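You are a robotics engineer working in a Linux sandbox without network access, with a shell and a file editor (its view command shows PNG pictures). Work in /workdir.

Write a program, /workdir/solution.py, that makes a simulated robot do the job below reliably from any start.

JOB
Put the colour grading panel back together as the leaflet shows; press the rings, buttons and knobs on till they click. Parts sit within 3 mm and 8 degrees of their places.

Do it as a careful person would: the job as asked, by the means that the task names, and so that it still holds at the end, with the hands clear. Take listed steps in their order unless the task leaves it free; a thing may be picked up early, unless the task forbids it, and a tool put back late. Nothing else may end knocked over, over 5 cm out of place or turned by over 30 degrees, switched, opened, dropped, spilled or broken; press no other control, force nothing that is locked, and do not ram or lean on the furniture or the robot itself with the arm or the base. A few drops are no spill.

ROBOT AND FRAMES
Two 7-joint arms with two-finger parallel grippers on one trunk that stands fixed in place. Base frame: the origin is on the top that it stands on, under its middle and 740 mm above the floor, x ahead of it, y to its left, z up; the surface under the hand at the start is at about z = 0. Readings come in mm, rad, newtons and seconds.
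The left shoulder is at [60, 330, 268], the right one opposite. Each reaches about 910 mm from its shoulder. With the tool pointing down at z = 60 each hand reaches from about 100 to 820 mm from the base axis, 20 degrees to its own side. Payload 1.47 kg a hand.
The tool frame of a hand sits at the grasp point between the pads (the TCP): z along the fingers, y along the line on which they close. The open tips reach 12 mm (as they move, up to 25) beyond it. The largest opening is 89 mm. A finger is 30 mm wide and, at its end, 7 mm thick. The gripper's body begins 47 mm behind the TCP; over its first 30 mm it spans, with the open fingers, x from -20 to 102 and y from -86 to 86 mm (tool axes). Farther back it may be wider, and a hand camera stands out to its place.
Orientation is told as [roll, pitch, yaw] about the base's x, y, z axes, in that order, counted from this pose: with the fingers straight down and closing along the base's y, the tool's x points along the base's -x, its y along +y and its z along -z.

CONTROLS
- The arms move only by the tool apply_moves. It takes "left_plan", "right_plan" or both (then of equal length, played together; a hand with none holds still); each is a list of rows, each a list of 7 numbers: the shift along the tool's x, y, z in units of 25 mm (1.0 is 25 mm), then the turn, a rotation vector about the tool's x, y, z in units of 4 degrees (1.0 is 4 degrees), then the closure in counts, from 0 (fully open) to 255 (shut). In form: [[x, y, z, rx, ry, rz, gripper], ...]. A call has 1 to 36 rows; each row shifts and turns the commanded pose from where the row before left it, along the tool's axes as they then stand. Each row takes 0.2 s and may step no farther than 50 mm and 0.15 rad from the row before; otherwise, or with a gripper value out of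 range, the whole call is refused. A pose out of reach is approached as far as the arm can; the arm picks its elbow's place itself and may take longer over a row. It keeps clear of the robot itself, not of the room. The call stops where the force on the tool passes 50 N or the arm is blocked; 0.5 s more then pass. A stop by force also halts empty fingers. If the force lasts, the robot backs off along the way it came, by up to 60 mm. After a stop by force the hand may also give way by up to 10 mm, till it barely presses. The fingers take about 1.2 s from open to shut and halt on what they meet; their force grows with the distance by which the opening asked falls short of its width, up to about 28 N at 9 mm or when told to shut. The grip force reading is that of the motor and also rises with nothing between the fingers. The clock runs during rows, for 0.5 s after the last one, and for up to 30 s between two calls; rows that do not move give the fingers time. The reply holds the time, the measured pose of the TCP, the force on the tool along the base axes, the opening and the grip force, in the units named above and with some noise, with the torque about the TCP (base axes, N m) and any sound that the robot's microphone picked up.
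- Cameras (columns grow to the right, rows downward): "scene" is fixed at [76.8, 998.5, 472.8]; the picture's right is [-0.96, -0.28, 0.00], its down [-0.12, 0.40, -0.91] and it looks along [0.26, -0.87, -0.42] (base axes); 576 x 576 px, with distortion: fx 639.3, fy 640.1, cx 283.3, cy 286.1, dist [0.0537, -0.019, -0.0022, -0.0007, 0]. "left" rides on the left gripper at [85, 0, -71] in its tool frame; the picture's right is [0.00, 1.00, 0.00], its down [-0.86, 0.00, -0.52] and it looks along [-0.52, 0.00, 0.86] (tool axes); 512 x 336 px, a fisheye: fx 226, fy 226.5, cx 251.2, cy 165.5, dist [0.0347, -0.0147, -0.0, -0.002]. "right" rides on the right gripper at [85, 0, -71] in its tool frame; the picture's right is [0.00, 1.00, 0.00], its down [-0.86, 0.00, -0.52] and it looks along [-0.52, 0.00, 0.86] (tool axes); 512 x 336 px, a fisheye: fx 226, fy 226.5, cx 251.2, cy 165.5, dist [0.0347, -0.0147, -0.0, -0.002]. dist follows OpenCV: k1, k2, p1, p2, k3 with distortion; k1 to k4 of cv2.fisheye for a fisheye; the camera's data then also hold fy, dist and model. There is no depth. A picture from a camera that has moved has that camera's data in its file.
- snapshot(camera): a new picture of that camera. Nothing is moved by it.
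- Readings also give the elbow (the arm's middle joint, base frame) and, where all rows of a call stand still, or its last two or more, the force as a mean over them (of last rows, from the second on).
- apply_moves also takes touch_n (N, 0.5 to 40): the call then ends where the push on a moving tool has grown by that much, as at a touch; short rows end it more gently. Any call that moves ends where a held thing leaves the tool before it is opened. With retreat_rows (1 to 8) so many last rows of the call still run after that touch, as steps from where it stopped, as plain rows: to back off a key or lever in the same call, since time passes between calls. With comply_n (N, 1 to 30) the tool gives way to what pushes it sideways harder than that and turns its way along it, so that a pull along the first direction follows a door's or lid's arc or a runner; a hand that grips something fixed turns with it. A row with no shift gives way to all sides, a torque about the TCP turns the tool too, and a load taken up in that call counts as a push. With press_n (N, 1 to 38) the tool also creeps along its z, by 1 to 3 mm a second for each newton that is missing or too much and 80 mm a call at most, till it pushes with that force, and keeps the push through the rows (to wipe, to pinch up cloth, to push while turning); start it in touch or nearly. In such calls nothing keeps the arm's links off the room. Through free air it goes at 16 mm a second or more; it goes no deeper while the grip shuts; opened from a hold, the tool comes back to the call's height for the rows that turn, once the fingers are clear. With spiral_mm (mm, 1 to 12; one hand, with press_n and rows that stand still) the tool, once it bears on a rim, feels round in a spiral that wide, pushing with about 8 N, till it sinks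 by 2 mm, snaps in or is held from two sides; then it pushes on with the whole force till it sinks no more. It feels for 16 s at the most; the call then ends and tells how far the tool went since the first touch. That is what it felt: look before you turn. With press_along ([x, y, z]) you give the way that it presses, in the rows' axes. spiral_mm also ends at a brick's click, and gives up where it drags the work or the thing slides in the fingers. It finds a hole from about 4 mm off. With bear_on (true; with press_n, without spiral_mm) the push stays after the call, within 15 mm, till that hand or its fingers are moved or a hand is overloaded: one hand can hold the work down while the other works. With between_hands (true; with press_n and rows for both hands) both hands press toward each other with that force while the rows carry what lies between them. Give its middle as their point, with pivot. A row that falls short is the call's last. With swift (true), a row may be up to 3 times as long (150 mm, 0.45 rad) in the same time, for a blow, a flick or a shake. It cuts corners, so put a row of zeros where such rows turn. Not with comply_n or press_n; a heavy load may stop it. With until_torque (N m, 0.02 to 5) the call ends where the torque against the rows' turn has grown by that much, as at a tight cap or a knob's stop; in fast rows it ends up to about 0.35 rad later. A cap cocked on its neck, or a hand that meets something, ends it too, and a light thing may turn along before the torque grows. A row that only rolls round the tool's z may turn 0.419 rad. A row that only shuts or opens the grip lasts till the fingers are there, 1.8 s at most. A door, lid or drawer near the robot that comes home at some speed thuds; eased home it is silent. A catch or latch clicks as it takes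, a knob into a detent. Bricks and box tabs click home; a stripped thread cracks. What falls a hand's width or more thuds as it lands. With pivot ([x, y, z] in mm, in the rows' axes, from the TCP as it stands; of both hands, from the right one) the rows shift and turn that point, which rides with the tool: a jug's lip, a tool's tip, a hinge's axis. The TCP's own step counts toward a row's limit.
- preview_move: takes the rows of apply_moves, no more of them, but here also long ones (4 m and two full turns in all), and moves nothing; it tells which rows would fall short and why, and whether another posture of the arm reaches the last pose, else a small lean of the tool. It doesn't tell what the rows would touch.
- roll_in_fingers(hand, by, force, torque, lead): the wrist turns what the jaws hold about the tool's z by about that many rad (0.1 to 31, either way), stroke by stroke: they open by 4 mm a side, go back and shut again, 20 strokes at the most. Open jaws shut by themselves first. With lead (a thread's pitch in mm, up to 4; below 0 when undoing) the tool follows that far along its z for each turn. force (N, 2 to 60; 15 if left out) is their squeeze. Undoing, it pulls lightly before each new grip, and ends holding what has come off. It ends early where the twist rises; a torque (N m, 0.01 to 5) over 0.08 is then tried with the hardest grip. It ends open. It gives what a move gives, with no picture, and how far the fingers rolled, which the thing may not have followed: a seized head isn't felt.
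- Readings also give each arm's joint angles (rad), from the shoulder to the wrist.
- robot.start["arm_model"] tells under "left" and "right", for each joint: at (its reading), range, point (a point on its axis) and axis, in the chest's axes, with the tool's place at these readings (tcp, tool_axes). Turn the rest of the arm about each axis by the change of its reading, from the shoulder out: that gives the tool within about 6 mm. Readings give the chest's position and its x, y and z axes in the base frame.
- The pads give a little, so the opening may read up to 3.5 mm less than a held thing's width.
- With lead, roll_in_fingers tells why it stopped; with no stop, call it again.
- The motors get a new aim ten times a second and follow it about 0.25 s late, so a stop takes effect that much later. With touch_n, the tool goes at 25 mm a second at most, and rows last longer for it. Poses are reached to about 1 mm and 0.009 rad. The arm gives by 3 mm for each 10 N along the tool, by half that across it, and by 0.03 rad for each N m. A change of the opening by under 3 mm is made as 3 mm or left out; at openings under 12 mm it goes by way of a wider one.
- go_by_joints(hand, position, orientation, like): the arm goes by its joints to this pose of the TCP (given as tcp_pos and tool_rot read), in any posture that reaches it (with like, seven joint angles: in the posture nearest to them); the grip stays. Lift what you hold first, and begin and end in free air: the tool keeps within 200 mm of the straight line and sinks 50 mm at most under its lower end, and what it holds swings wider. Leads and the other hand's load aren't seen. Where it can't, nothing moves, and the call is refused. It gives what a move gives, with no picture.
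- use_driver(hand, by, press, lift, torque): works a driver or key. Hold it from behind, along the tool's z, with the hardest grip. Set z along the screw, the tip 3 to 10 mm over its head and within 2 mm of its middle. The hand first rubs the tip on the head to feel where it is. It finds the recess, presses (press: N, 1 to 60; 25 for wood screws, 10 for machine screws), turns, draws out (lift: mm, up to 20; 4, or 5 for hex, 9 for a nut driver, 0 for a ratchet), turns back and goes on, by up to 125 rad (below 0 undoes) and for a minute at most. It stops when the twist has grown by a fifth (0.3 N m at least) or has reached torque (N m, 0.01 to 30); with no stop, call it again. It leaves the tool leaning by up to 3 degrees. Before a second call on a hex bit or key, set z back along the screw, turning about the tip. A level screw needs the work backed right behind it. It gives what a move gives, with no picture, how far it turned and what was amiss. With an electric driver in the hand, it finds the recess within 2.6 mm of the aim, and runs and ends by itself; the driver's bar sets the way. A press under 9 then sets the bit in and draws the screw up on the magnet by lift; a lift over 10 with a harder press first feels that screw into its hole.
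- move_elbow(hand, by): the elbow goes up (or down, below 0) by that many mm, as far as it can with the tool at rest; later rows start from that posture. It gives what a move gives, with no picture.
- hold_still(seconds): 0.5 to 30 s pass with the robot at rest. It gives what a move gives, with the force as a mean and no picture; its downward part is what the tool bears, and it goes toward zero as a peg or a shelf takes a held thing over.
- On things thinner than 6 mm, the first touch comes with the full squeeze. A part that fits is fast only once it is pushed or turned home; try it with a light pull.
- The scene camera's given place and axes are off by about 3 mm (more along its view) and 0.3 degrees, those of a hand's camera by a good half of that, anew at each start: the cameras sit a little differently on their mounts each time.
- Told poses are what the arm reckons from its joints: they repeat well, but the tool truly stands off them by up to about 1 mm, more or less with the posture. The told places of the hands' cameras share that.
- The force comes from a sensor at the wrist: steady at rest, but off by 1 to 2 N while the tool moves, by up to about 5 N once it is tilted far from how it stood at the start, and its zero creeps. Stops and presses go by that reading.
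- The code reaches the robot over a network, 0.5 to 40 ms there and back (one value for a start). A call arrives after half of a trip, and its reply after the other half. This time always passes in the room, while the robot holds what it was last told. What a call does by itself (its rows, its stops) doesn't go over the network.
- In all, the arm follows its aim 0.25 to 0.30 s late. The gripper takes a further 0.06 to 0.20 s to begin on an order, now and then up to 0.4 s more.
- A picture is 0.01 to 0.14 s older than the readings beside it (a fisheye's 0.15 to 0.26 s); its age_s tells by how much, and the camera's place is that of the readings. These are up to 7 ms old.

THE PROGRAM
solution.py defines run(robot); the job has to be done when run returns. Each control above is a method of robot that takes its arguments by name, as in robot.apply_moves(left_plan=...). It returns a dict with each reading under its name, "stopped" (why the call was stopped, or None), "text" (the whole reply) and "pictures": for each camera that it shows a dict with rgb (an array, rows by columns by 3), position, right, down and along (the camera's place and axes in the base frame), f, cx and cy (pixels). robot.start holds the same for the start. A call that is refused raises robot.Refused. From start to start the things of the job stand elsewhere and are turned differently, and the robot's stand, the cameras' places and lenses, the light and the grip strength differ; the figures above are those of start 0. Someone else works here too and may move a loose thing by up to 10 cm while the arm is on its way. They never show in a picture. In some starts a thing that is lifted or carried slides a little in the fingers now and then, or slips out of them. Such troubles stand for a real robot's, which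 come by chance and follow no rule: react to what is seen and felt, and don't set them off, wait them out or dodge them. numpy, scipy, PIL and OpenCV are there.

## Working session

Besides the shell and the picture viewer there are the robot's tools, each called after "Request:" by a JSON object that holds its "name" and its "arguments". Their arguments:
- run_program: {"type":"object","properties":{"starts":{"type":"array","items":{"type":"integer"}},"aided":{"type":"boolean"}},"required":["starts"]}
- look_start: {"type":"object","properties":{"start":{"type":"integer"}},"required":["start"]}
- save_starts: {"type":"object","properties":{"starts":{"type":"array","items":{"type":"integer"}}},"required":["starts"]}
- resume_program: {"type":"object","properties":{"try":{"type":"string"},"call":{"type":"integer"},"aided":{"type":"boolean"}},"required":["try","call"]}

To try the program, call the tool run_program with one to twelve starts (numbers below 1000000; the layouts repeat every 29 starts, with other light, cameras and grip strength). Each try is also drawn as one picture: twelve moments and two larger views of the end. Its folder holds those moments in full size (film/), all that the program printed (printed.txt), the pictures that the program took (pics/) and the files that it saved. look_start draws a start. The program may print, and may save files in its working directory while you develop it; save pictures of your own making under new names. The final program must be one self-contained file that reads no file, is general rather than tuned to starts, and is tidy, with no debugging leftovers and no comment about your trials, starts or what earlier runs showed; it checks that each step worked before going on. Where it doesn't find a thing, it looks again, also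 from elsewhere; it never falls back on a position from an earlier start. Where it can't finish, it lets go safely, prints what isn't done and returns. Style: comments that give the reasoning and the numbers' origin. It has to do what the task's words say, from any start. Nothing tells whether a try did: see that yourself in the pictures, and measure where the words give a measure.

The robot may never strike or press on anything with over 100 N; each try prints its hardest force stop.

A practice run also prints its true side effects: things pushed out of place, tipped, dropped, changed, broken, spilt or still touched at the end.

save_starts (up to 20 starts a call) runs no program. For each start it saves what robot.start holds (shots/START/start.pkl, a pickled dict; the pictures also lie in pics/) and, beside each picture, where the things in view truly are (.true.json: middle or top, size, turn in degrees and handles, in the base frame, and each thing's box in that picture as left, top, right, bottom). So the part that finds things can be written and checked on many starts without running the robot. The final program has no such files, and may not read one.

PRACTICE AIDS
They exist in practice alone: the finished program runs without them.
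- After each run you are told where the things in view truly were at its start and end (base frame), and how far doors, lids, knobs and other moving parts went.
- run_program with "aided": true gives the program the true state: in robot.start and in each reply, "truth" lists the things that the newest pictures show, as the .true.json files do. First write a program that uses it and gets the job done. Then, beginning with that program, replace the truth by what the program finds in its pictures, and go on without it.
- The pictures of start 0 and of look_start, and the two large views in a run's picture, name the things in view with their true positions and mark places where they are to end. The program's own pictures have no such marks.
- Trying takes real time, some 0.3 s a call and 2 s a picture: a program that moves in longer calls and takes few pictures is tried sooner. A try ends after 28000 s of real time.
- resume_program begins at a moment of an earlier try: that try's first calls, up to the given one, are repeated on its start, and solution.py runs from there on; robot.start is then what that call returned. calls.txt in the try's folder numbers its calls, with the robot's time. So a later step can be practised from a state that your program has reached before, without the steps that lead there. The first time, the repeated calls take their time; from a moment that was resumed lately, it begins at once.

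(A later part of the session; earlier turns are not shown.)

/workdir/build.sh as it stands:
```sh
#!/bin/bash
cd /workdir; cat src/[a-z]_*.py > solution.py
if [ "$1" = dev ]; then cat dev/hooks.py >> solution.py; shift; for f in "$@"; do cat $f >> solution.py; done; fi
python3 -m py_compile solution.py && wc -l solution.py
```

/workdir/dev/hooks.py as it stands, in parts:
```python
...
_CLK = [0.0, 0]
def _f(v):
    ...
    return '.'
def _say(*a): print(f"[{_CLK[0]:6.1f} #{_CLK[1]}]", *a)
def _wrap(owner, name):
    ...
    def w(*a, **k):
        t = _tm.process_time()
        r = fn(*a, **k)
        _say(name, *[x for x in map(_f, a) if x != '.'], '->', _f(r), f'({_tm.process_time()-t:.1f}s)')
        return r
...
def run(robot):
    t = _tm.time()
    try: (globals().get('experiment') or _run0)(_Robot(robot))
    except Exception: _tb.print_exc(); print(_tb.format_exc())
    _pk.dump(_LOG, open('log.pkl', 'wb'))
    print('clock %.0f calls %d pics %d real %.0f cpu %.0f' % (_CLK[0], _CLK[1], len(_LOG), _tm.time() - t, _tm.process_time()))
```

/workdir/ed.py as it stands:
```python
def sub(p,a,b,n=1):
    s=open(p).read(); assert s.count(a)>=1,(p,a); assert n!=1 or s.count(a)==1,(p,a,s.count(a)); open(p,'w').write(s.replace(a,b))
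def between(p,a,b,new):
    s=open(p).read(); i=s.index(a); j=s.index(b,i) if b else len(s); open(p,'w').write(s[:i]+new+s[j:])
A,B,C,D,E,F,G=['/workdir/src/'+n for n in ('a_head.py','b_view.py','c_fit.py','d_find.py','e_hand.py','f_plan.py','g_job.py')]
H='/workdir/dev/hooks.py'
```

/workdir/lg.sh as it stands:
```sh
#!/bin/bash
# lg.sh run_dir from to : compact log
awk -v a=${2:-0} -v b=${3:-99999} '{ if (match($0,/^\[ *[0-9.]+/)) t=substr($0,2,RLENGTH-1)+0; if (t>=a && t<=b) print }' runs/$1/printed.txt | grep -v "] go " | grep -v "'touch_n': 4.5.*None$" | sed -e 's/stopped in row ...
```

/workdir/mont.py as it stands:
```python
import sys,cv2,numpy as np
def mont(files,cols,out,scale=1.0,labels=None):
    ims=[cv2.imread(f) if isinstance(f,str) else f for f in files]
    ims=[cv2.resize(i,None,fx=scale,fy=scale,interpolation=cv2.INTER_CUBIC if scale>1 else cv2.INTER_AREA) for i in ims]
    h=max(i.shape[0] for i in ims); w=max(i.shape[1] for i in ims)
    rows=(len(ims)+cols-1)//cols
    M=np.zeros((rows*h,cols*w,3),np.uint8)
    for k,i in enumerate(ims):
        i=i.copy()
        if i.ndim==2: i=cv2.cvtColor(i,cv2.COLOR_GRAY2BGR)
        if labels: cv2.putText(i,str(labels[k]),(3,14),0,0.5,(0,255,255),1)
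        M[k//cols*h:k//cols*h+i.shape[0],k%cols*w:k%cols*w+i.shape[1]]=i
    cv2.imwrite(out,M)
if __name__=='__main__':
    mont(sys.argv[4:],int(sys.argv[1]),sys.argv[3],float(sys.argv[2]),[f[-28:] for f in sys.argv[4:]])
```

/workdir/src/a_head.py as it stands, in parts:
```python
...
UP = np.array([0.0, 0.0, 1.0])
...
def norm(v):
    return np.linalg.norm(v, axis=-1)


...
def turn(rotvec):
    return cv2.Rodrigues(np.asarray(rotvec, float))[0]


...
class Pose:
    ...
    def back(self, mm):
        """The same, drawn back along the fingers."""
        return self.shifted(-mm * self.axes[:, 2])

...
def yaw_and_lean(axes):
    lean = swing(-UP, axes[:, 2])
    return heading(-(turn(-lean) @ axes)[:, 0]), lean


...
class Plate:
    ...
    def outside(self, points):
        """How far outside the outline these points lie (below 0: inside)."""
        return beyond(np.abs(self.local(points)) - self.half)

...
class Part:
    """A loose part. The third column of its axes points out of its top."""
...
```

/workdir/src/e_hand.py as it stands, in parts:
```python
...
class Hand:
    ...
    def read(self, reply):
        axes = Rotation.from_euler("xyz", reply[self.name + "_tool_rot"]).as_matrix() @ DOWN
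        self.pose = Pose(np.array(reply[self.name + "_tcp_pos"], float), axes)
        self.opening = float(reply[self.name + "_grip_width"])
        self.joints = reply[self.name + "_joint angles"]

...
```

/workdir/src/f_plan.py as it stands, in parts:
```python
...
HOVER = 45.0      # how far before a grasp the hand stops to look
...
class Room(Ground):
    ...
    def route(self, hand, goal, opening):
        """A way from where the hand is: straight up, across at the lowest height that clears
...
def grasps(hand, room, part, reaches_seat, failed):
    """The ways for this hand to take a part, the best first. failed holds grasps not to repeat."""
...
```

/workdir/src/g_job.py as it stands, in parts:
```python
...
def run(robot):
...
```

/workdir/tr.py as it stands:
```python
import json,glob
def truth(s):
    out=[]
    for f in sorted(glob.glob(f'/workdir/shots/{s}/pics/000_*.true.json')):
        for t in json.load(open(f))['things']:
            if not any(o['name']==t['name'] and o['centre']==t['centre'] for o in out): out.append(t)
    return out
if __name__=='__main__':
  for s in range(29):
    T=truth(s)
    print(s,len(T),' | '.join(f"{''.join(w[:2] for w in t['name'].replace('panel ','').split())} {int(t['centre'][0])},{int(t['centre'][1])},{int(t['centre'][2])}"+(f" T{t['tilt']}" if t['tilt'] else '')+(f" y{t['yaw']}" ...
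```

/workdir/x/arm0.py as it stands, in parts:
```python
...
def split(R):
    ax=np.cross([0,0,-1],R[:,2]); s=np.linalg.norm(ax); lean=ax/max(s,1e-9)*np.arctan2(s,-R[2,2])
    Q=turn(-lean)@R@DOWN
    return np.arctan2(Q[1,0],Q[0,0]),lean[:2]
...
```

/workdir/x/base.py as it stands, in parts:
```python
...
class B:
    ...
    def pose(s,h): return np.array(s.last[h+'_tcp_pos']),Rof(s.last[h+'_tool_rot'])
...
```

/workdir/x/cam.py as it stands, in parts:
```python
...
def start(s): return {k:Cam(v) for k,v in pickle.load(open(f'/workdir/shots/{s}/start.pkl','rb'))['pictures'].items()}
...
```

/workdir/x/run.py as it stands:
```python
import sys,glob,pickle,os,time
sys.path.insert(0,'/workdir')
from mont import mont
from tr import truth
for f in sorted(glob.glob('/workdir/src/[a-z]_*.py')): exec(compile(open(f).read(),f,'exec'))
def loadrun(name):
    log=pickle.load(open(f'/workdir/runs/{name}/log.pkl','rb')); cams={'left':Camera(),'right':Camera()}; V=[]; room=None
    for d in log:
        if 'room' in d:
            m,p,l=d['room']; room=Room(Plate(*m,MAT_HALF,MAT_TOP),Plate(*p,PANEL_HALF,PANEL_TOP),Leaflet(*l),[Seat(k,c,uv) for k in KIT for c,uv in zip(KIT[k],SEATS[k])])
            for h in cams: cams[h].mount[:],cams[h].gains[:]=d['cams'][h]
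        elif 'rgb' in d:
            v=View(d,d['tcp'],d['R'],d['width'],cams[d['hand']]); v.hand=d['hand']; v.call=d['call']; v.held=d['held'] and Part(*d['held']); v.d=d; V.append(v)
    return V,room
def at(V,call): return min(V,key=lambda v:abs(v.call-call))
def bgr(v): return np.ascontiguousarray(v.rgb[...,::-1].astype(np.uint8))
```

```bash
cd /workdir && python3 - <<'E'
exec(open('ed.py').read())
sub(H,'''def _say(*a): print(f"[{_CLK[0]:6.1f} #{_CLK[1]}]", *a)''','''import builtins as _bi
_OUT = open('log.txt', 'w', buffering=1)
def _say(*a): _bi.print(f"[{_CLK[0]:6.1f} #{_CLK[1]}]", *a, file=_OUT)
def print(*a): _say('!!', *a); _bi.print(*a)''')
sub(H,"""'->', _f(r), f'({_tm.process_time()-t:.1f}s)')""","""'->', _f(r), *([np.round(a[1].joints, 1).tolist()] if name == 'go' else []), f'({_tm.process_time()-t:.1f}s)')""")
sub(H,"_tb.print_exc(); print(_tb.format_exc())","print(_tb.format_exc())")
E
sed -i 's#runs/$1/printed.txt#$(ls runs/$1/log.txt 2>/dev/null || echo runs/$1/printed.txt)#' lg.sh
cat > dev/x1.py <<'E'
def experiment(robot):
    print({k:v for k,v in robot.start.items() if k.startswith('right')})
    r=robot.preview_move(right_plan=[[0,0,-1.5,0,0,0,255]]); print(r['text'][:400])
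    r=robot.preview_move(right_plan=[[0,0,0,0,0,2,255]]); print(r['text'][:400])
    r=robot.preview_move(right_plan=[[0,0,0,0,0,-2,255]]); print(r['text'][:400])
    r=robot.move_elbow(hand='right',by=100); print({k:v for k,v in r.items() if k.startswith('right')}, r['text'][-300:])
    r=robot.move_elbow(hand='right',by=200); print({k:v for k,v in r.items() if k.startswith('right')}, r['text'][-300:])
E
./build.sh dev dev/x1.py; grep -n "go right" runs/011_start26/printed.txt | tail -22 | cut -c1-120
```

```text
2104 solution.py
141:[ 368.7 #247] go right -> <[ 306.4 -368.1   41.7] y-120 l11> (0.1s)
155:[ 376.7 #263] go right -> <[ 259.  -410.8   95. ] y-150 l0> (0.1s)
157:[ 379.7 #266] go right -> <grasp <[ 308.3 -363.9   39. ] y-119 l0> w19.0 o32.0 dTrue> (0.0s)
160:[ 388.5 #272] go right -> <[360.3   0.5  72.8] y179 l0> (0.0s)
172:[ 402.7 #286] go right -> <[ 141.  -187.4  107.5] y90 l14> (0.3s)
190:[ 414.6 #307] go right -> <[ 137.  -176.   107.5] y106 l14> (0.2s)
192:[ 418.6 #310] go right -> <grasp <[ 159.4 -258.8   30.9] y-148 l20> w19.0 o32.0 dFalse> (0.1s)
239:[ 431.2 #361] go right -> <[ 308.8 -317.1   41.6] y-90 l20> (0.1s)
251:[ 444.9 #376] go right -> <[ 275.1 -381.8   95. ] y-134 l0> (0.2s)
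256:[ 447.3 #382] go right -> <grasp <[ 309.4 -322.6   39. ] y-180 l0> w19.0 o32.0 dTrue> (0.1s)
259:[ 456.2 #388] go right -> <[361.   56.3  73.5] y179 l0> (0.0s)
273:[ 470.6 #404] go right -> <[ 225.3 -276.   107.5] y59 l14> (0.3s)
275:[ 474.1 #407] go right -> <grasp <[ 202.7 -355.3   41.2] y138 l20> w19.0 o32.0 dFalse> (0.1s)
278:[ 485.1 #413] go right -> <[ 308.8 -317.4   41.1] y-90 l20> (0.0s)
284:[ 493.4 #421] go right -> <[ 266.4 -394.5   95. ] y-120 l0> (0.0s)
289:[ 496.3 #427] go right -> <grasp <[ 309.2 -321.1   39. ] y180 l0> w19.0 o32.0 dTrue> (0.1s)
292:[ 505.5 #433] go right -> <[362.  112.5  73.4] y179 l0> (0.0s)
300:[ 517.8 #443] go right -> <[ 350.4 -388.1   95. ] y-151 l0> (0.1s)
305:[ 521.0 #449] go right -> <grasp <[ 424.5 -346.1   41. ] y-121 l0> w20.0 o33.0 dTrue> (0.1s)
310:[ 528.9 #457] go right -> <[ 408.4 -139.9   74.7] y-121 l0> (0.1s)
321:[ 554.2 #473] go right -> <[ 419.9 -336.6   95. ] y-151 l0> (0.1s)
326:[ 557.1 #479] go right -> <grasp <[ 494.3 -295.2   41. ] y-121 l0> w20.0 o33.0 dTrue> (0.1s)
```

Request:
{"name": "resume_program", "arguments": {"try": "runs/011_start26", "call": 483}}

```text
start 26: the program ran to its end; ended at 564 s after 5 calls; force stops 0; side effects: gp knob4 is still touched; picture: runs/012_start26/film.png
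truly, at the start (base frame, mm): grading panel middle [340.0, 0.0, 33.0], turned -90.0 degrees; teal trackball middle [360.0, 335.0, 33.0], turned -90.0 degrees; white trackball middle [445.0, 245.0, 33.0], turned -90.0 degrees; orange trackball middle [222.0, 216.0, 32.0], turned 157.0 degrees; trackball ring middle [270.0, 335.0, 17.0], turned -90.0 degrees; trackball ring middle [360.0, 245.0, 17.0], turned -90.0 degrees; trackball ring middle [450.0, 335.0, 17.0], turned -90.0 degrees; silver panel knob middle [545.0, -267.0, 10.0], turned -90.0 degrees; silver panel knob middle [345.0, -439.0, 10.0], turned 0.0 degrees; red panel knob middle [342.0, -247.0, 19.0], turned 75.0 degrees; green panel knob middle [160.0, -395.0, 9.0], turned 92.0 degrees; blue panel knob middle [494.0, -296.0, 19.0], turned 178.0 degrees; silver panel knob middle [424.0, -347.0, 19.0], turned -96.0 degrees; white panel button middle [199.0, -353.0, 16.0], turned -133.0 degrees; yellow panel button middle [156.0, -262.0, 6.0], turned -57.0 degrees; red panel button middle [301.0, -431.0, 10.0], turned 179.0 degrees
truly, at the end (base frame, mm): grading panel middle [337.0, 0.0, 33.0], turned -91.0 degrees; teal trackball middle [293.0, 116.0, 42.0], turned -9.0 degrees; white trackball middle [292.0, 0.0, 42.0], turned -90.0 degrees; orange trackball middle [289.0, -114.0, 42.0], turned -175.0 degrees; trackball ring middle [291.0, 1.0, 51.0], turned -171.0 degrees; trackball ring middle [289.0, -114.0, 51.0], turned -153.0 degrees; trackball ring middle [293.0, 116.0, 51.0], turned -171.0 degrees; silver panel knob middle [545.0, -267.0, 10.0], turned -90.0 degrees; silver panel knob middle [345.0, -439.0, 10.0], turned 0.0 degrees; red panel knob middle [342.0, -247.0, 19.0],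 turned 75.0 degrees; green panel knob middle [160.0, -395.0, 9.0], turned 92.0 degrees; blue panel knob middle [494.0, -296.0, 38.0], turned 178.0 degrees; silver panel knob middle [407.0, -141.0, 53.0], turned -96.0 degrees; white panel button middle [361.0, 112.0, 51.0], turned -1.0 degrees; yellow panel button middle [360.0, 56.0, 51.0], turned -2.0 degrees; red panel button middle [359.0, 0.0, 51.0], turned -91.0 degrees
{'right_tcp_pos': [493.2, -295.7, 61.5], 'right_tool_rot': [0.0, 0.002, -2.121], 'right_ft_force': [0.3, 0.1, 0.5], 'right_torque': [-0.01, 0.06, 0.01], 'right_grip_width': 20.1, 'right_grip_force': 28.1, 'right_joint angles': [-0.778, 1.56, 1.663, 1.881, 1.611, -1.655, -3.056], 'right_elbow': [304.9, -498.1, 276.1], "right joints allow a turn about the tool's z of": [6.283, 0.0]}
every row is in reach
every row is in reach
right hand would fall short: row 1 (row 1: joint 6, 7 at its end (1 is at the shoulder); short by 1.0 mm and 0.14 rad; another posture of the arm reaches the last pose)
{'right_tcp_pos': [493.1, -295.7, 61.3], 'right_tool_rot': [-0.002, 0.002, -2.121], 'right_ft_force': [0.2, -0.2, 0.5], 'right_torque': [0.03, 0.05, 0.01], 'right_grip_width': 20.1, 'right_grip_force': 27.9, 'right_joint angles': [-0.778, 1.56, 1.663, 1.881, 1.611, -1.655, -3.056], 'right_elbow': [304.9, -498.1, 276.1], 'right hand out of reach, approached as far as the arm can': 'row 1'} : 20.1
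right_grip_force: 27.9
right_joint angles: [-0.778, 1.56, 1.663, 1.881, 1.611, -1.655, -3.056]
right_elbow: [304.9, -498.1, 276.1]
right hand out of reach, approached as far as the arm can: row 1
chest position: [0.1, 0.1, 268.0]
chest axes: [[1.0, 0.0, 0.0], [0.0, 1.0, 0.0], [0.0, 0.0, 1.0]]
{'right_tcp_pos': [493.1, -295.7, 61.4], 'right_tool_rot': [0.0, 0.002, -2.121], 'right_ft_force': [0.3, 0.1, 0.3], 'right_torque': [0.0, 0.05, 0.01], 'right_grip_width': 20.1, 'right_grip_force': 27.9, 'right_joint angles': [-0.778, 1.56, 1.663, 1.881, 1.611, -1.655, -3.056], 'right_elbow': [304.9, -498.1, 276.1], 'right hand out of reach, approached as far as the arm can': 'row 1'} : 20.1
right_grip_force: 27.9
right_joint angles: [-0.778, 1.56, 1.663, 1.881, 1.611, -1.655, -3.056]
right_elbow: [304.9, -498.1, 276.1]
right hand out of reach, approached as far as the arm can: row 1
chest position: [0.1, 0.1, 268.0]
chest axes: [[1.0, 0.0, 0.0], [0.0, 1.0, 0.0], [0.0, 0.0, 1.0]]
clock 564 calls 5 pics 0 real 2 cpu 1
```

```bash
cd /workdir && for s in 0 15 18 26 8; do echo "== $s"; grep -n preview runs/011_start$s/printed.txt | sed -e 's/preview \([a-z]*\).*(row [0-9]*: /\1 /; s/; short by.*//; s/(1 is at the shoulder)//; s/ #[0-9]*//; s/^[0-9]*://' | uniq -c | head -8; done; for s in 0 2 4 7 8 15 18 26; do echo "== $s"; grep -v "^\[" runs/011_start$s/printed.txt | uniq -c; done
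```

```text
== 0
      5 [ 738.5]   right joint 6, 7 at its end 
      2 [ 746.3]   right joint 6, 7 at its end 
      1 [ 746.3]   right joint 6, 7 at its end ; s
     12 [ 746.3]   right joint 6, 7 at its end 
     40 [ 749.5]   right joint 6, 7 at its end 
     80 [ 753.4]   right joint 6, 7 at its end 
== 15
      2 [ 415.2]   left the arm would meet the robot's body
      1 [ 415.2]   left joint 6, 7 at its end 
      3 [ 419.9]   left the arm would meet the robot's body
      4 [ 575.1]   left joint 6, 7 at its end 
      9 [ 579.0]   left joint 6, 7 at its end 
      1 [ 586.5]   left joint 6, 7 at its end (1 is at the shoul
      3 [ 633.9]   left joint 6, 7 at its end 
      8 [ 637.5]   left joint 6, 7 at its end 
== 18
      4 [ 513.4]   right the arm would meet the robot's body
      8 [ 521.6]   right the arm would meet the robot's body
      8 [ 529.8]   right the arm would meet the robot's body
      8 [ 538.0]   right the arm would meet the robot's body
      8 [ 546.2]   right the arm would meet the robot's body
      8 [ 554.6]   right the arm would meet the robot's body
      4 [ 562.8]   right the arm would meet the robot's body
      8 [ 570.7]   right the arm would meet the robot's body
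== 26
      3 [ 324.6]   right joint 6, 7 at its end 
      3 [ 346.8]   right joint 6, 7 at its end 
      5 [ 352.4]   right joint 6, 7 at its end 
      3 [ 362.8]   right joint 6, 7 at its end 
     11 [ 374.3]   right joint 6, 7 at its end 
      6 [ 398.9]   right joint 6, 7 at its end 
      4 [ 402.7]   right the arm would meet the robot's body
      5 [ 410.6]   right the arm would meet the robot's body
== 8
     12 [ 603.8]   right the arm would meet the robot's body
      6 [ 617.7]   right the arm would meet the robot's body
      6 [ 631.8]   right the arm would meet the robot's body
      2 [ 645.6]   right the arm would meet the robot's body
      6 [ 659.0]   right the arm would meet the robot's body
      1 [ 743.6]   right the arm would meet the robot's body
== 0
      2 teal ball: the teal ball has moved
      1 white button: the white button isn't home
      1 red knob: the right hand finds no way there
      1 Stopped: the right hand finds no way there
      1 Not done: silver knob, silver knob, red knob
      1 clock 762 calls 639 pics 97 real 1243 cpu 67
== 2
      1 green button: the green button has slipped out of the fingers
      2 white button: the left hand finds no way there
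      1 white button: the white button is no longer where it was
      6 white button: the right hand finds no way there
      1 Not done: white button
      1 clock 906 calls 638 pics 147 real 1499 cpu 83
== 4
      1 The panel is put together.
      1 clock 681 calls 438 pics 86 real 1140 cpu 41
== 7
      9 teal ball: the teal ball has moved
      1 silver ring: the silver ring has slipped out of the fingers
      3 white button: the white button is no longer where it was
      1 Not done: teal ball, silver ring
      1 clock 934 calls 604 pics 122 real 1520 cpu 71
== 8
      1 white button: the white button is no longer where it was
      9 red button: the right hand finds no way there
      9 white button: the right hand finds no way there
      1 Not done: white button, red button
      1 clock 890 calls 597 pics 120 real 1398 cpu 74
== 15
      1 yellow button: the yellow button has slipped out of the fingers
      1 white button: the white button has slipped out of the fingers
      1 blue knob: the blue knob is no longer where it was
      1 The panel is put together.
      1 clock 670 calls 460 pics 84 real 1114 cpu 38
== 18
      1 red button: the red button isn't home
      9 white button: the right hand finds no way there
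      9 red knob: the right hand finds no way there
      1 Not done: white button, red knob
      1 clock 963 calls 817 pics 109 real 1556 cpu 64
== 26
      2 yellow button: the right hand finds no way there
      1 blue knob: the right hand finds no way there
      1 Stopped: the right hand finds no way there
      1 Not done: silver knob, silver knob, red knob, green knob, blue knob
      1 clock 578 calls 627 pics 70 real 997 cpu 39
```

```bash
cd /workdir && W=200; export W; echo == 7; ./lg.sh 011_start7 60 100 | grep -v loose | head -6; ./lg.sh 011_start7 0 1000 | grep -B6 -A5 "ring has slipped" | cut -c1-330;  echo == 0;  ./lg.sh 011_start0 0 1000 | grep -B7 -A7 "isn't home"; echo == 18; ./lg.sh 011_start18 0 1000 | grep -B7 -A7 "isn't home"
```

```text
== 7
[ 66.7 #38] mat [360.9 50.1] panel [339.6 49.7] 269.9 leaf [555. 79.] stands [[274.0, 295.0, 32.0], [444.0, 295.0, 32.0], [360.0, 381.0, 25.0]] ['t', 'w', 'o', 's', 's', 's', 'w', 'y', 'r', 'g', 'w', 
[ 84.1 #41] examine left <white ball [444.2 294.8 32.3] T0 sh0.46 ld104 pr1.13> -> <white ball [444.4 294.5 32.3] T0 sh0.53 ld96 pr1.13> 
[ 92.3 #47] pick left <white ball [444.4 294.5 32.3] T0 sh0.53 ld96 pr1.13> <seat white ball 0> -> <grasp <[444.4 294.5 51.4] y81 l0> w44.0 o57.0 dTrue> 
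[ 96.1 #50] sight True [339.84 49.51] 269.93 d [ 0.22 -0.15] labels 7
[ 96.1 #50] held ball [-0.1 0. 19.5] seen (array([-1.8, 0.6, 0.8]), 'perp 1.0', 'T1') TRUE [-0.7 0.4 -1.2] T1
[ 99.9 #52] call left {'touch_n': 5} [294.6, 49.7, 75.2] F [0.1, 0.4, -1.1] w 43.9 None
[ 284.4 #192] call left {'touch_n': 25, 'retreat_rows': 1} [293.5, 49.8, 88.8] F [-0.2, 0.5, -0.7] w 40.9 None heard: snap
[ 285.4 #193] press_home left <seat silver ring 0> [293.7 49.6 52.4] -> True 
[ 285.4 #193] insert left <seat silver ring 0> -> True 
[ 288.2 #196] examine left <silver ring [450. 384.9 16.8] T0 sh0.42 ld208 pr1.32> -> <silver ring [449.6 383.9 16.8] T0 sh0.51 ld206 pr1.32> 
[ 295.9 #202] pick left <silver ring [449.6 383.9 16.8] T0 sh0.51 ld206 pr1.32> <seat silver ring 114> -> <grasp <[449.6 383.9 35.7] y-142 l0> w58.0 o71.0 dTrue> 
[ 298.3 #204] call left {} [379.0, 178.2, 110.0] F [-0.3, 0.7, -0.7] w 0.0 the held thing left the tool; the commanded pose is now the measured one
silver ring: the silver ring has slipped out of the fingers
[ 304.7 #208] recover left <seat silver ring 114> -> None 
[ 307.5 #211] loose: <silver ring [360.5 293.7 16.8] T0 sh0.44 ld143 pr1.33> <teal ball [181.4 192.5 22. ] T0 sh0.37 ld29 pr0.88> <silver knob [395.2 250.3 20.3] T90 sh-0.01 ld1 pr0.39> <silver knob [
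[ 314.6 #214] loose: <silver ring [360.3 294.1 16.8] T0 sh0.39 ld97 pr1.22> <silver knob [372.1 242.9 20.3] T90 sh0.01 ld4 pr0.38> <silver knob [402. 259.6 20.3] T90 sh-0.07 ld1 pr0.29> <white button 
[ 320.3 #217] loose: <silver ring [359.7 294.7 16.8] T0 sh0.51 ld187 pr1.43> <teal ball [181. 184.8 22. ] T0 sh0.36 ld24 pr0.83> <white ball [395.1 244. 32.3] T0 sh0.35 ld27 pr0.59> <silver ring [295.
[ 325.9 #220] loose: <teal ball [186.9 191.3 22. ] T0 sh0.51 ld76 pr1.29> <silver ring [359. 293.6 16.8] T0 sh0.41 ld118 pr1.28> <white button [183.1 220.3 9.5] T90 sh0.03 ld0 pr0.32> <silver knob [44
== 0
[ 270.7 #183] sight True [339.29 200.68] 270.34 d [-0.56 0.61] labels 3
[ 270.7 #183] held button [ 0.2 0. 21.9] seen (array([-2.3, -0.2, 1.6]), 'perp 0.6', 'T1') TRUE [-0.4 0.7 -0.3] T0
[ 276.0 #185] call right {'touch_n': 5} [362.0, 88.6, 72.6] F [-0.2, 0.5, -1.5] w 18.9 TOUCH heard: snap
[ 283.9 #186] call right {'press_n': 20, 'spiral_mm': 4} [360.9, 86.9, 72.6] F [-0.6, 0.1, 0.0] w 19.1 SANK went [-1.0, -1.7, -0.1]
[ 294.1 #192] call right {'touch_n': 25, 'retreat_rows': 1} [360.8, 87.4, 88.0] F [-0.2, 0.0, 0.2] w 0.0 None
[ 301.7 #195] call right {'touch_n': 33, 'retreat_rows': 1} [360.7, 86.8, 88.1] F [-0.1, 0.1, 0.0] w 0.0 None
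[ 302.7 #196] press_home right <seat white button 112> [360.9 87.3 50.7] -> False 
white button: the white button isn't home
[ 309.0 #199] recover right <seat white button 112> -> None 
[ 312.0 #202] loose: <yellow button [275. -33.1 16.3] T0 sh0.36 ld12 pr1.13> <green knob [168.2 -16.6 10. ] T90 sh0.36 ld0 pr0.89> <green button [ 256.2 -155.2 16.3] T180 sh0.17 ld0 pr0.62> <white but
[ 317.9 #205] loose: <blue knob [378.8 -98.6 18.8] T0 sh0.41 ld3 pr1.10> <silver knob [ 387.9 -155.2 18.8] T0 sh0.31 ld2 pr0.92> <yellow button [275.3 -31.8 16.3] T0 sh0.24 ld4 pr0.89> <green button [
[ 323.1 #208] loose: <yellow button [275.1 -32.1 16.3] T0 sh0.24 ld3 pr0.84> <green knob [168.2 -15.9 10. ] T90 sh0.27 ld1 pr0.64> <white button [185.2 -48.7 11.5] T147 sh-0.01 ld0 pr0.38> <white butt
[ 329.1 #211] loose: <green knob [167.7 -16. 10. ] T90 sh0.35 ld1 pr1.02> <white button [171.2 -62.8 6. ] T0 sh0.09 ld3 pr0.59> <silver knob [249.4 57. 54.3] T90 sh0.01 ld0 pr0.54> <silver knob [259.9
[ 329.1 #211] hunt <seat white button 112> [360.9 87.3 50.7] -> None 
[ 334.1 #214] examine left <white button [361.9 86.4 50.3] T0 sh0.31 ld9 pr0.95> -> <white button [361. 86.5 50.3] T0 sh0.48 ld20 pr0.95> 
== 18
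[ 369.8 #248] sight True [340.31 99.6 ] 270.29 d [ 0.09 -0.18] labels 8
[ 369.8 #248] held button [-0.4 0. 22.9] seen (array([-1.2, 0.2, 4. ]), 'perp 1.8', 'T2') TRUE [0.1 0.3 2.2] T0
[ 374.7 #250] call right {'touch_n': 5} [362.1, 100.0, 75.7] F [-0.1, 0.5, -2.2] w 18.8 TOUCH heard: snap
[ 391.8 #251] call right {'press_n': 20, 'spiral_mm': 4} [360.8, 97.3, 75.9] F [9.9, 6.6, 3.9] w 19.1 None the right tool went since the first touch: [-1.7, -2.7, -0.2]
[ 402.2 #257] call right {'touch_n': 25, 'retreat_rows': 1} [360.6, 97.7, 88.2] F [-0.4, -0.2, -0.1] w 0.0 None
[ 409.7 #260] call right {'touch_n': 33, 'retreat_rows': 1} [360.0, 97.4, 87.7] F [-0.4, -0.2, 0.0] w 0.0 None
[ 410.6 #261] press_home right <seat red button 0> [360.5 97.4 53. ] -> False 
red button: the red button isn't home
[ 416.4 #264] recover right <seat red button 0> -> None 
[ 419.6 #267] loose: <red button [359.8 98.6 52.7] T10 sh0.54 ld1 pr1.37> <white button [397.2 124.1 55.9] T91 sh0.06 ld1 pr0.41> <white button [353.6 150.8 55.6] T30 sh0.01 ld1 pr0.41> <silver knob [
[ 419.6 #267] hunt <seat red button 0> [360.5 97.4 53. ] -> None 
[ 426.7 #273] examine left <red button [359.8 98.6 52.7] T10 sh0.54 ld1 pr1.37> -> <red button [360.1 97.4 50.3] T0 sh0.51 ld27 pr1.37> 
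[ 437.3 #279] call left {'touch_n': 25, 'retreat_rows': 1} [360.2, 98.3, 88.4] F [-0.4, -0.2, 0.1] w 0.0 None
[ 444.2 #282] call left {'touch_n': 33, 'retreat_rows': 1} [360.0, 97.3, 87.8] F [-0.4, -0.4, 0.1] w 0.0 None
[ 445.1 #283] press_home left <seat red button 0> [360.1 97.4 50.3] -> False 
```

```bash
cd /workdir && grep -h "] held" runs/011_start*/printed.txt | python3 -c "
import sys,re,numpy as np
R=[]
for l in sys.stdin:
    m=re.search(r'held (\w+) .*seen (None|\(array\(\[(.*?)\]\), .perp ([\d.]+)., .T(\d+).\)) TRUE \[(.*?)\] T(\d+)',l)
    if not m: print('??',l[:150]); continue
    t=np.array(m[6].split(),float)
    if m[2]=='None' or float(m[4])>1.8 or int(m[5])>7 or np.linalg.norm(t)>2 or (int(m[7])>3 and m[1]!='ball'): print(l.strip()[:170])
    else: R.append((m[1],*t))
for k in ('ball','ring','button','knob'):
    a=np.array([r[1:] for r in R if r[0]==k]); print(k,len(a),a.mean(0).round(2),a.std(0).round(2))
"; grep -h -B1 "  TRUE" runs/011_start*/printed.txt | grep -v "^--" | sed -e 's/examine.*->/ex/; s/  */ /g' | cut -c1-120 | paste - - | head -50
```

```text
[ 117.5 #68] held ball [-0.7  0.  19.3] seen (array([-2.2,  0. ,  2.5]), 'perp 0.2', 'T19') TRUE [-1.2 -0.  -0.1] T20
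[ 156.5 #102] held ball [-0.1  0.  19. ] seen (array([-0.6, -0.2,  0.4]), 'perp 0.2', 'T20') TRUE [-1.  -0.3  0.3] T20
[ 370.5 #238] held button [-0.1  0.  22.9] seen (array([ 0.2,  0.1, -0.9]), 'perp 0.5', 'T13') TRUE [-1.3 58.  24. ] T0
[ 391.0 #255] held button [-0.9  0.  22.6] seen (array([-0.2,  0.1, -0.9]), 'perp 0.7', 'T14') TRUE [-0.2 54.6 23.6] T0
[ 411.0 #272] held button [-0.   0.  23.1] seen (array([ 0. ,  0. , -0.6]), 'perp 0.4', 'T14') TRUE [-1.4 55.5 23.3] T0
[ 431.2 #289] held button [-0.3  0.  22.4] seen (array([-3.5, -0. ,  4.3]), 'perp 0.3', 'T1') TRUE [-0.1 54.4 23.5] T0
[ 549.9 #369] held button [ 0.4  0.  21.9] seen (array([-1.3,  0. ,  1.7]), 'perp 0.1', 'T3') TRUE [-0.1 56.2 24.8] T0
[ 125.6 #84] held ball [-0.1  0.  19.4] seen (array([-0.2, -0.2, -3.4]), 'perp 2.5', 'T0') TRUE [ 0.2  0.6 -3.6] T1
[ 244.4 #166] held button [-0.1  0.  22.3] seen (array([-1.8,  0.3,  2.1]), 'perp 0.3', 'T2') TRUE [ -4.3 -67.4  22.8] T0
[ 267.1 #183] held button [-0.1  0.  23.2] seen (array([-1.9,  0.1,  3.3]), 'perp 0.8', 'T4') TRUE [ 54.5 -67.4  24.3] T0
[  90.4 #50] held ball [-1.1  0.  20. ] seen (array([-2. , -0.7, -2. ]), 'perp 2.9', 'T1') TRUE [-0.5 -0.3 -4.5] T1
[ 128.3 #84] held ball [-0.1  0.  19.4] seen (array([-0.6, -0.5, -0.6]), 'perp 1.1', 'T1') TRUE [ 1.4 -0.1 -4. ] T0
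[ 149.2 #101] held ball [ 0.2  0.  19. ] seen (array([ 0.3, -0.3, -0.1]), 'perp 0.3', 'T20') TRUE [ 1.  -0.1  0.4] T20
[ 304.5 #200] held button [-1.3  0.  23.5] seen (array([-0.4,  0.1, -0.6]), 'perp 0.7', 'T5') TRUE [-67.6   4.3  23.4] T0
[ 327.3 #217] held button [ 0.3  0.  22.7] seen (array([-1.1, -0.2,  1.8]), 'perp 0.4', 'T2') TRUE [-67.3 -56.7  24.5] T0
[ 369.8 #248] held button [-0.4  0.  22.9] seen (array([-1.2,  0.2,  4. ]), 'perp 1.8', 'T2') TRUE [0.1 0.3 2.2] T0
[ 109.9 #67] held ball [-0.   0.  18.9] seen (array([-0.3, -0.1,  1. ]), 'perp 0.5', 'T0') TRUE [ 1.6  0.7 -1.5] T1
[ 132.0 #84] held ball [-0.9  0.  20.1] seen (array([ 2.3, -0.1, -1.6]), 'perp 0.6', 'T10') TRUE [ 5.   0.5 -4.2] T10
[ 243.2 #165] held button [ 0.5  0.  21.3] seen (array([-1.1, -0. ,  2.2]), 'perp 0.7', 'T3') TRUE [-67.1   3.8  24.1] T0
[ 316.6 #217] held button [-3.8  0.  22. ] seen (array([ 0.6, -0.1, -0.5]), 'perp 0.1', 'T14') TRUE [-68.1 -56.8  23.5] T0
[ 342.8 #237] held button [-0.1  0.  22. ] seen (array([ 0.2, -0.1, -1.7]), 'perp 1.0', 'T12') TRUE [-70.3 -55.   23.8] T0
[ 364.4 #254] held button [-0.2  0.  22.1] seen (array([-1.3, -0. ,  0.9]), 'perp 0.3', 'T3') TRUE [-68.  -55.4  24.7] T0
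[ 134.8 #84] held ball [ 0.3  0.  19.7] seen (array([-1.2, -0.5,  3.1]), 'perp 1.4', 'T10') TRUE [-0.1 -0.5  0.8] T10
[ 286.5 #180] held button [-0.3  0.  22.6] seen (array([-1.8, -0.1,  1.2]), 'perp 0.5', 'T2') TRUE [ -3.3 -71.6  24.2] T0
[ 336.7 #217] held button [ 0.   0.  22.6] seen (array([-1.8, -0.2,  2.5]), 'perp 0.4', 'T2') TRUE [ 56.6 -66.7  24.1] T0
[ 269.5 #179] held button [ 0.1  0.  22.6] seen (array([-3.1,  0.3,  4. ]), 'perp 0.5', 'T1') TRUE [-67.    3.1  24.6] T0
[ 290.9 #196] held button [ 4.9  0.  22.2] seen (array([-0. ,  0. , -0.7]), 'perp 0.4', 'T16') TRUE [-67.5 -56.2  24.2] T0
[ 311.4 #213] held button [-0.3  0.  22.3] seen (array([-0.4, -0.3,  1.1]), 'perp 0.5', 'T4') TRUE [-68.6 -56.   23.4] T0
[ 116.4 #67] held ball [ 0.4  0.  18.9] seen (array([-2.6,  0.4, -1.1]), 'perp 2.7', 'T10') TRUE [-1.5  0.1 -2.9] T10
[ 436.8 #291] held button [-0.2  0.  22.5] seen (array([ 0.2,  0. , -0.7]), 'perp 0.3', 'T14') TRUE [  0.2 -56.4  24. ] T0
[ 456.8 #308] held button [ 0.1  0.  23.1] seen (array([ 0.5,  0.1, -0.3]), 'perp 0.2', 'T15') TRUE [ -0.3 -55.7  24.6] T0
[ 476.6 #325] held button [ 0.3  0.  22.9] seen (array([-1.8,  0.2,  2.4]), 'perp 0.4', 'T2') TRUE [ -0.2 -55.8  24.4] T0
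[ 646.8 #440] held button [ 0.3  0.  23.1] seen (array([-0.5,  0.1, -0. ]), 'perp 0.4', 'T0') TRUE [ 0.7 55.8 24.4] T0
[  89.0 #50] held ball [ 0.3  0.  19.6] seen (array([ 1. , -0.6, -3.2]), 'perp 1.6', 'T0') TRUE [ 2.3  0.2 -3.5] T1
[ 127.7 #84] held ball [ 0.3  0.  19.5] seen (array([-0.9, -0.6,  1.4]), 'perp 0.7', 'T10') TRUE [-0.2 -0.4 -0.5] T10
[ 334.2 #226] held button [-4.8  0.  21.6] seen (array([-0.1, -0. , -1. ]), 'perp 0.8', 'T12') TRUE [ 0.4 56.  24.3] T0
[ 357.3 #246] held button [-0.   0.  22.6] seen (array([ 0.5,  0. , -1.2]), 'perp 0.4', 'T14') TRUE [-55.8   0.   23.5] T0
[ 376.6 #263] held button [ 0.1  0.  22.8] seen (array([-1.7, -0.1,  2. ]), 'perp 0.1', 'T3') TRUE [-56.2   0.2  24.8] T0
ball 13 [ 0.3  -0.08 -0.94] [0.65 0.28 0.72]
ring 23 [0.15 0.07 0.23] [0.66 0.34 0.31]
button 20 [-0.15  0.03  0.28] [0.42 0.44 0.43]
knob 39 [-0.25  0.08  0.24] [0.66 0.4  0.41]
[ 80.5 #41] ex <teal ball [189.1 347.4 25.2] T0 sh0.48 ld103 pr0.80> (0.1s)	[ 80.5 #41] TRUE teal trackball [190.0, 347.0, 32.0] T 0
[ 92.0 #50] ex <teal ball [189.2 346.4 25.7] T0 sh0.45 ld97 pr0.80> (0.1s)	[ 92.0 #50] TRUE teal trackball [190.0, 347.0, 32.0] T 0
[ 359.6 #229] ex <green button [ 255.6 -152.6 16.3] T0 sh0.42 ld10 pr0.60> (0.2s)	[ 359.6 #229] TRUE yellow panel button [274.0, -32.0, 16.0] T 0
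[ 380.9 #246] ex <green button [496.1 -14.9 16.3] T0 sh0.43 ld8 pr1.50> (0.2s)	[ 380.9 #246] TRUE red panel knob [540.0, -91.0, 10.0] T 90
[ 401.0 #263] ex <green button [496.4 -15.5 16.3] T0 sh0.44 ld9 pr1.50> (0.2s)	[ 401.0 #263] TRUE red panel knob [540.0, -91.0, 10.0] T 90
[ 421.3 #280] ex <green button [496.4 -14.8 16.3] T0 sh0.43 ld10 pr1.50> (0.2s)	[ 421.3 #280] TRUE red panel knob [540.0, -91.0, 10.0] T 90
[ 519.5 #346] ex <white button [170.8 -61.8 6. ] T0 sh0.37 ld21 pr0.60> (0.3s)	[ 519.5 #346] TRUE green panel knob [167.0, -15.0, 10.0] T 90
[ 538.0 #360] ex <white button [288.4 -58.3 16.3] T0 sh0.51 ld24 pr1.50> (0.2s)	[ 538.0 #360] TRUE blue panel knob [378.0, -99.0, 19.0] T 0
[ 231.8 #157] ex <white button [ 204.9 -161.6 16.3] T0 sh0.51 ld19 pr0.74> (0.3s)	[ 231.8 #157] TRUE red panel button [239.0, -121.0, 16.0] T 0
[ 255.9 #174] ex <green button [217.9 -23.9 16.3] T0 sh0.41 ld8 pr0.89> (0.3s)	[ 255.9 #174] TRUE green panel knob [252.0, -83.0, 19.0] T 0
[ 445.9 #292] ex <silver knob [ 446.1 -127.3 18.8] T0 sh0.47 ld8 pr1.28> (0.2s)	[ 445.9 #292] TRUE silver panel knob [444.0, -129.0, 19.0] T 0
[ 294.4 #191] ex <white button [ 257.4 -122.8 16.3] T0 sh0.48 ld23 pr0.89> (0.2s)	[ 294.4 #191] TRUE orange trackball [293.0, -16.0, 42.0] T 30
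[ 316.2 #208] ex <green button [ 287.2 -271.1 16.3] T0 sh0.43 ld10 pr0.97> (0.2s)	[ 316.2 #208] TRUE yellow panel button [219.0, -274.0, 16.0] T 0
[ 502.1 #323] ex None (0.7s)	[ 502.1 #323] TRUE red panel button [361.0, 97.0, 51.0] T 0
[ 507.2 #329] ex None (0.4s)	[ 507.2 #329] TRUE yellow panel button [361.0, 153.0, 51.0] T 0
[ 232.9 #156] ex <white button [ 268.4 -302.2 16.3] T0 sh0.44 ld19 pr0.91> (0.2s)	[ 232.9 #156] TRUE green panel knob [231.0, -356.0, 19.0] T 0
[ 261.8 #176] ex <green button [ 204.1 -253.8 16.3] T0 sh0.28 ld3 pr0.82> (0.9s)	[ 261.8 #176] TRUE yellow panel button [245.0, -223.0, 16.0] T 0
[ 282.8 #190] ex <green button [ 309.2 -298.8 16.3] T0 sh0.41 ld5 pr1.50> (0.3s)	[ 282.8 #190] TRUE red panel knob [357.0, -232.0, 19.0] T 0
[ 307.8 #208] ex <green button [378.4 -55.6 50.3] T0 sh0.43 ld10 pr1.14> (0.2s)	[ 307.8 #208] TRUE white trackball [294.0, -1.0, 42.0] T 35
[ 331.9 #228] ex <green button [ 309.1 -300.5 16.3] T0 sh0.35 ld18 pr1.50> (0.5s)	[ 331.9 #228] TRUE red panel knob [357.0, -232.0, 19.0] T 0
[ 353.2 #245] ex <green button [ 309.3 -300.5 16.3] T0 sh0.38 ld6 pr1.50> (0.2s)	[ 353.2 #245] TRUE red panel knob [357.0, -232.0, 19.0] T 0
[ 428.6 #302] ex <silver knob [277.8 -7.2 54.3] T90 sh0.07 ld0 pr0.60> (1.1s)	[ 428.6 #302] TRUE trackball ring [294.0, 0.0, 51.0] T 0
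[ 438.4 #306] ex None (0.0s)	[ 438.4 #306] TRUE yellow panel button [362.0, 56.0, 51.0] T 0
[ 441.2 #312] ex None (0.6s)	[ 441.2 #312] TRUE red panel button [362.0, 0.0, 51.0] T 0
[ 445.1 #318] ex None (0.6s)	[ 445.1 #318] TRUE red panel button [362.0, 0.0, 51.0] T 0
[ 451.9 #324] ex None (0.7s)	[ 451.9 #324] TRUE yellow panel button [362.0, 56.0, 51.0] T 0
[ 462.4 #333] ex <white button [280.7 99.3 53.8] T90 sh-0.03 ld1 pr0.60> (1.2s)	[ 462.4 #333] TRUE trackball ring [294.0, 115.0, 51.0] T 0
[ 479.6 #345] ex <white button [274.9 109.2 53.8] T90 sh0.04 ld0 pr0.60> (1.1s)	[ 479.6 #345] TRUE trackball ring [294.0, 115.0, 51.0] T 0
[ 538.4 #376] ex None (0.7s)	[ 538.4 #376] TRUE red panel button [362.0, 0.0, 51.0] T 0
[ 544.0 #382] ex None (0.7s)	[ 544.0 #382] TRUE trackball ring [294.0, -115.0, 51.0] T 0
[ 554.4 #389] ex None (0.7s)	[ 554.4 #389] TRUE trackball ring [294.0, 115.0, 51.0] T 0
[ 561.2 #395] ex None (0.7s)	[ 561.2 #395] TRUE yellow panel button [362.0, 56.0, 51.0] T 0
[ 575.8 #405] ex None (1.3s)	[ 575.8 #405] TRUE trackball ring [294.0, -115.0, 51.0] T 0
[ 580.2 #411] ex None (0.7s)	[ 580.2 #411] TRUE yellow panel button [362.0, 56.0, 51.0] T 0
[ 589.8 #418] ex None (0.7s)	[ 589.8 #418] TRUE trackball ring [294.0, 115.0, 51.0] T 0
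[ 601.3 #425] ex None (0.8s)	[ 601.3 #425] TRUE red panel button [362.0, 0.0, 51.0] T 0
[ 604.9 #431] ex None (0.7s)	[ 604.9 #431] TRUE red panel button [362.0, 0.0, 51.0] T 0
[ 612.0 #440] ex None (0.3s)	[ 612.0 #440] TRUE red panel knob [357.0, -232.0, 19.0] T 0
[ 619.5 #452] ex None (1.3s)	[ 619.5 #452] TRUE trackball ring [294.0, 0.0, 51.0] T 0
[ 623.3 #458] ex None (0.7s)	[ 623.3 #458] TRUE trackball ring [294.0, 0.0, 51.0] T 0
[ 630.3 #467] ex <silver knob [ 261.7 -116.3 54.3] T90 sh-0.01 ld0 pr0.60> (1.4s)	[ 630.3 #467] TRUE trackball ring [294.0, -115.0, 51.0] T 0
[ 674.0 #500] ex <white button [ 183.9 -427.1 11.4] T47 sh0.19 ld16 pr0.60> (0.8s)	[ 674.0 #500] TRUE white panel button [184.0, -427.0, 11.0] T 39
[ 696.6 #518] ex <white button [ 184.3 -426.8 11.1] T48 sh0.20 ld15 pr0.60> (0.8s)	[ 696.6 #518] TRUE white panel button [184.0, -427.0, 11.0] T 39
[ 258.0 #157] ex <white button [ 205.4 -208.7 16.3] T0 sh0.53 ld21 pr0.80> (0.4s)	[ 258.0 #157] TRUE yellow panel button [156.0, -262.0, 6.0] T 0
[ 276.6 #171] ex <white button [ 309.1 -321.1 16.3] T0 sh0.53 ld24 pr1.50> (0.2s)	[ 276.6 #171] TRUE red panel knob [342.0, -247.0, 19.0] T 0
[ 301.5 #191] ex <green button [ 240.2 -436.6 9.5] T90 sh0.41 ld5 pr0.87> (0.6s)	[ 301.5 #191] TRUE red panel button [301.0, -431.0, 10.0] T 32
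[ 324.6 #205] ex <green button [ 495.9 -384. 16.3] T0 sh0.43 ld10 pr1.50> (0.2s)	[ 324.6 #205] TRUE silver panel knob [424.0, -347.0, 19.0] T 0
[ 258.4 #170] ex <white button [ 201.9 -123.2 16.3] T0 sh0.43 ld20 pr0.78> (0.3s)	[ 258.4 #170] TRUE yellow panel button [184.0, -74.0, 13.0] T 36
[ 281.3 #187] ex <green button [267.4 -72.6 16.3] T0 sh0.44 ld10 pr0.97> (0.2s)	[ 281.3 #187] TRUE green panel knob [285.0, -133.0, 19.0] T 0
[ 300.8 #204] ex <green button [ 474. -192.7 16.3] T0 sh0.43 ld10 pr1.50> (0.3s)	[ 300.8 #204] TRUE silver panel knob [395.0, -191.0, 19.0] T 0
```

```bash
cd /workdir && export W=170; for s in 2 8 18 26; do echo == $s; grep -B3 "finds no way" runs/011_start$s/printed.txt | grep -E "examine|grasp" | sed -e 's/examine.*->/ex/; s/  */ /g' | cut -c1-110 | awk '{k=$4 $5 $6; if (c[k]++<2) print}' | head -8; done
cat >> x/run.py <<'E'
class FakeRobot:
    def __init__(s,j=0.0):
        s.start={}
        for h,y in (('left',400),('right',-400)):
            s.start.update({h+'_tcp_pos':[330,y,120],h+'_tool_rot':[0,0,np.pi],h+'_grip_width':88,h+'_joint angles':[0,0,0,0,0,0,j]})
def F(p):
    y,l=yaw_and_lean(p.axes); return f"<{p.point.round(1)} y{np.degrees(y):.0f} l{np.degrees(norm(l)):.0f}>"
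E
python3 - <<'E'
exec(open('/workdir/x/run.py').read())
V,room=loadrun('011_start8'); hand=Hand(FakeRobot(),'right')
for name,mid,tilt,yaw in (('red upside',[235,-344,6],180,-88),('flat',[235,-344,6],0,-88)):
    part=Part('button','red',np.array(mid,float),turn(UP*np.radians(yaw))@turn([np.radians(tilt),0,0])); room.loose=[part]
    t=time.time(); G=list(itertools.islice(grasps(hand,room,part,True,[]),40)); print(name,len(G),time.time()-t,room.mat.outside(part.middle))
    for g in G[:4]: print('  ',F(g.pose),g.width,g.opening,room.route(hand,g.pose.back(HOVER),g.opening) is not None)
E
```

```text
== 2
[ 462.4 #333] ex <white button [280.7 99.3 53.8] T90 sh-0.03 ld1 pr0.60> (1.2s)
[ 479.6 #345] ex <white button [274.9 109.2 53.8] T90 sh0.04 ld0 pr0.60> (1.1s)
== 8
[ 391.5 #274] ex <red button [ 235. -344.6 6. ] T180 sh0.48 ld28 pr0.75> (0.5s)
[ 408.2 #283] ex <red button [ 235. -344.3 6. ] T180 sh0.41 ld18 pr0.75> (0.5s)
[ 564.0 #372] ex <white button [ 179.2 -154. 11.1] T49 sh0.22 ld17 pr0.61> (0.7s)
[ 577.1 #381] ex <white button [ 179.2 -154.2 11.2] T49 sh0.20 ld14 pr0.61> (0.6s)
== 18
== 26
red upside 26 0.5752670764923096 24.323477274328013
   <[ 235.1 -347.7   30.9] y92 l20> 19.0 32.0 True
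   <[ 234.4 -344.    31.2] y-178 l10> 19.0 32.0 True
   <[ 235.3 -351.2   30.2] y92 l28> 19.0 32.0 True
   <[ 235.1 -347.7   30.9] y92 l20> 19.0 26.0 True
flat 26 0.5560157299041748 24.323477274328013
   <[ 235.1 -347.7   30.9] y92 l20> 19.0 32.0 True
   <[ 234.4 -344.    31.2] y-178 l10> 19.0 32.0 True
   <[ 235.  -343.3   30.4] y92 l20> 19.0 32.0 True
   <[ 235.1 -347.7   30.9] y-88 l20> 19.0 32.0 True
```

```bash
cd /workdir && export W=200; sed -n '/#274\]/,/#283\]/p' runs/011_start8/printed.txt | cut -c1-220;  sed -n '/#372\]/,/#381\]/p' runs/011_start8/printed.txt | cut -c1-220; grep -n "no way" runs/011_start18/printed.txt | head -1; grep -v preview runs/011_start18/printed.txt | grep -B5 -m2 "no way" | cut -c1-200; grep -m3 preview runs/011_start18/printed.txt | cut -c1-250; grep -v preview runs/011_start2/printed.txt | grep -A3 "#500\]" | cut -c1-200
```

```text
[ 391.5 #274] examine right <red button [ 234.9 -345.5    6. ] T0 sh0.20 ld1 pr0.75> -> <red button [ 235.  -344.6    6. ] T180 sh0.48 ld28 pr0.75> (0.5s)
red button: the right hand finds no way there
[ 399.0 #277] recover right <seat red button 0> -> None (0.0s)
[ 401.5 #279] go right -> <[ 237.  -260.5  107.5] y76 l14> (0.0s)
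[ 408.2 #282] go right -> <[ 241.9 -340.7  107.5] y-44 l14> (0.0s)
[ 408.2 #283] examine right <red button [ 235.  -344.6    6. ] T180 sh0.48 ld28 pr0.75> -> <red button [ 235.  -344.3    6. ] T180 sh0.41 ld18 pr0.75> (0.5s)
[ 564.0 #372] examine right <white button [ 176.4 -156.6    6. ] T0 sh0.07 ld0 pr0.61> -> <white button [ 179.2 -154.    11.1] T49 sh0.22 ld17 pr0.61> (0.7s)
[ 564.0 #372]   TRUE green panel knob [204.0, -282.0, 19.0] T 0
white button: the right hand finds no way there
[ 570.8 #375] recover right <seat white button -112> -> None (0.0s)
[ 575.0 #377] go right -> <[117.9 -95.   95. ] y136 l0> (0.0s)
[ 577.1 #380] go right -> <[109.6 -77.6 107.5] y106 l14> (0.0s)
[ 577.1 #381] examine right <white button [ 179.2 -154.    11.1] T49 sh0.22 ld17 pr0.61> -> <white button [ 179.2 -154.2   11.2] T49 sh0.20 ld14 pr0.61> (0.6s)
190:white button: the right hand finds no way there
[ 507.2 #328] go left -> <[341.8 173.6  95. ] y163 l0> (0.0s)
[ 507.2 #329] examine left <white button [353.6 150.8  55.6] T30 sh0.01 ld1 pr0.41> -> None (0.4s)
[ 507.2 #329]   TRUE yellow panel button [361.0, 153.0, 51.0] T 0
[ 513.4 #332] go right -> <[ 212.7 -247.1  107.5] y76 l14> (0.0s)
[ 513.4 #333] examine right <white button [ 185.6 -329.7   10.5] T34 sh-0.04 ld2 pr0.39> -> <white button [ 183.9 -333.4    6. ] T0 sh0.32 ld12 pr0.60> (0.3s)
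white button: the right hand finds no way there
[ 518.7 #340] recover right <seat white button -112> -> None (0.0s)
[ 521.6 #342] go right -> <[ 210.6 -250.9  107.5] y76 l14> (0.0s)
[ 521.6 #343] examine right <white button [ 183.9 -333.4    6. ] T0 sh0.32 ld12 pr0.60> -> <white button [ 183.8 -333.8    6. ] T0 sh0.32 ld14 pr0.60> (0.3s)
white button: the right hand finds no way there
[ 513.4 #334]   preview right hand would fall short: row 25, 26 (row 25: the arm would meet the robot's body; short by 25.0 mm and 0.0 rad; no clear posture reaches the last 
[ 513.4 #335]   preview right hand would fall short: row 26 (row 26: the arm would meet the robot's body; short by 41.0 mm and 0.0 rad; no clear posture reaches the last pose
[ 513.4 #336]   preview right hand would fall short: row 25, 26 (row 25: the arm would meet the robot's body; short by 24.0 mm and 0.0 rad; no clear posture reaches the last 
[ 674.0 #500] examine right <white button [ 184.3 -427.5   11.2] T45 sh0.21 ld19 pr0.60> -> <white button [ 183.9 -427.1   11.4] T47 sh0.19 ld16 pr0.60> (0.8s)
[ 674.0 #500]   TRUE white panel button [184.0, -427.0, 11.0] T 39
white button: the right hand finds no way there
[ 680.4 #503] recover right <seat white button -112> -> None (0.0s)
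[ 683.8 #505] go right -> <[ 228.4 -354.4  107.5] y47 l14> (0.0s)
```

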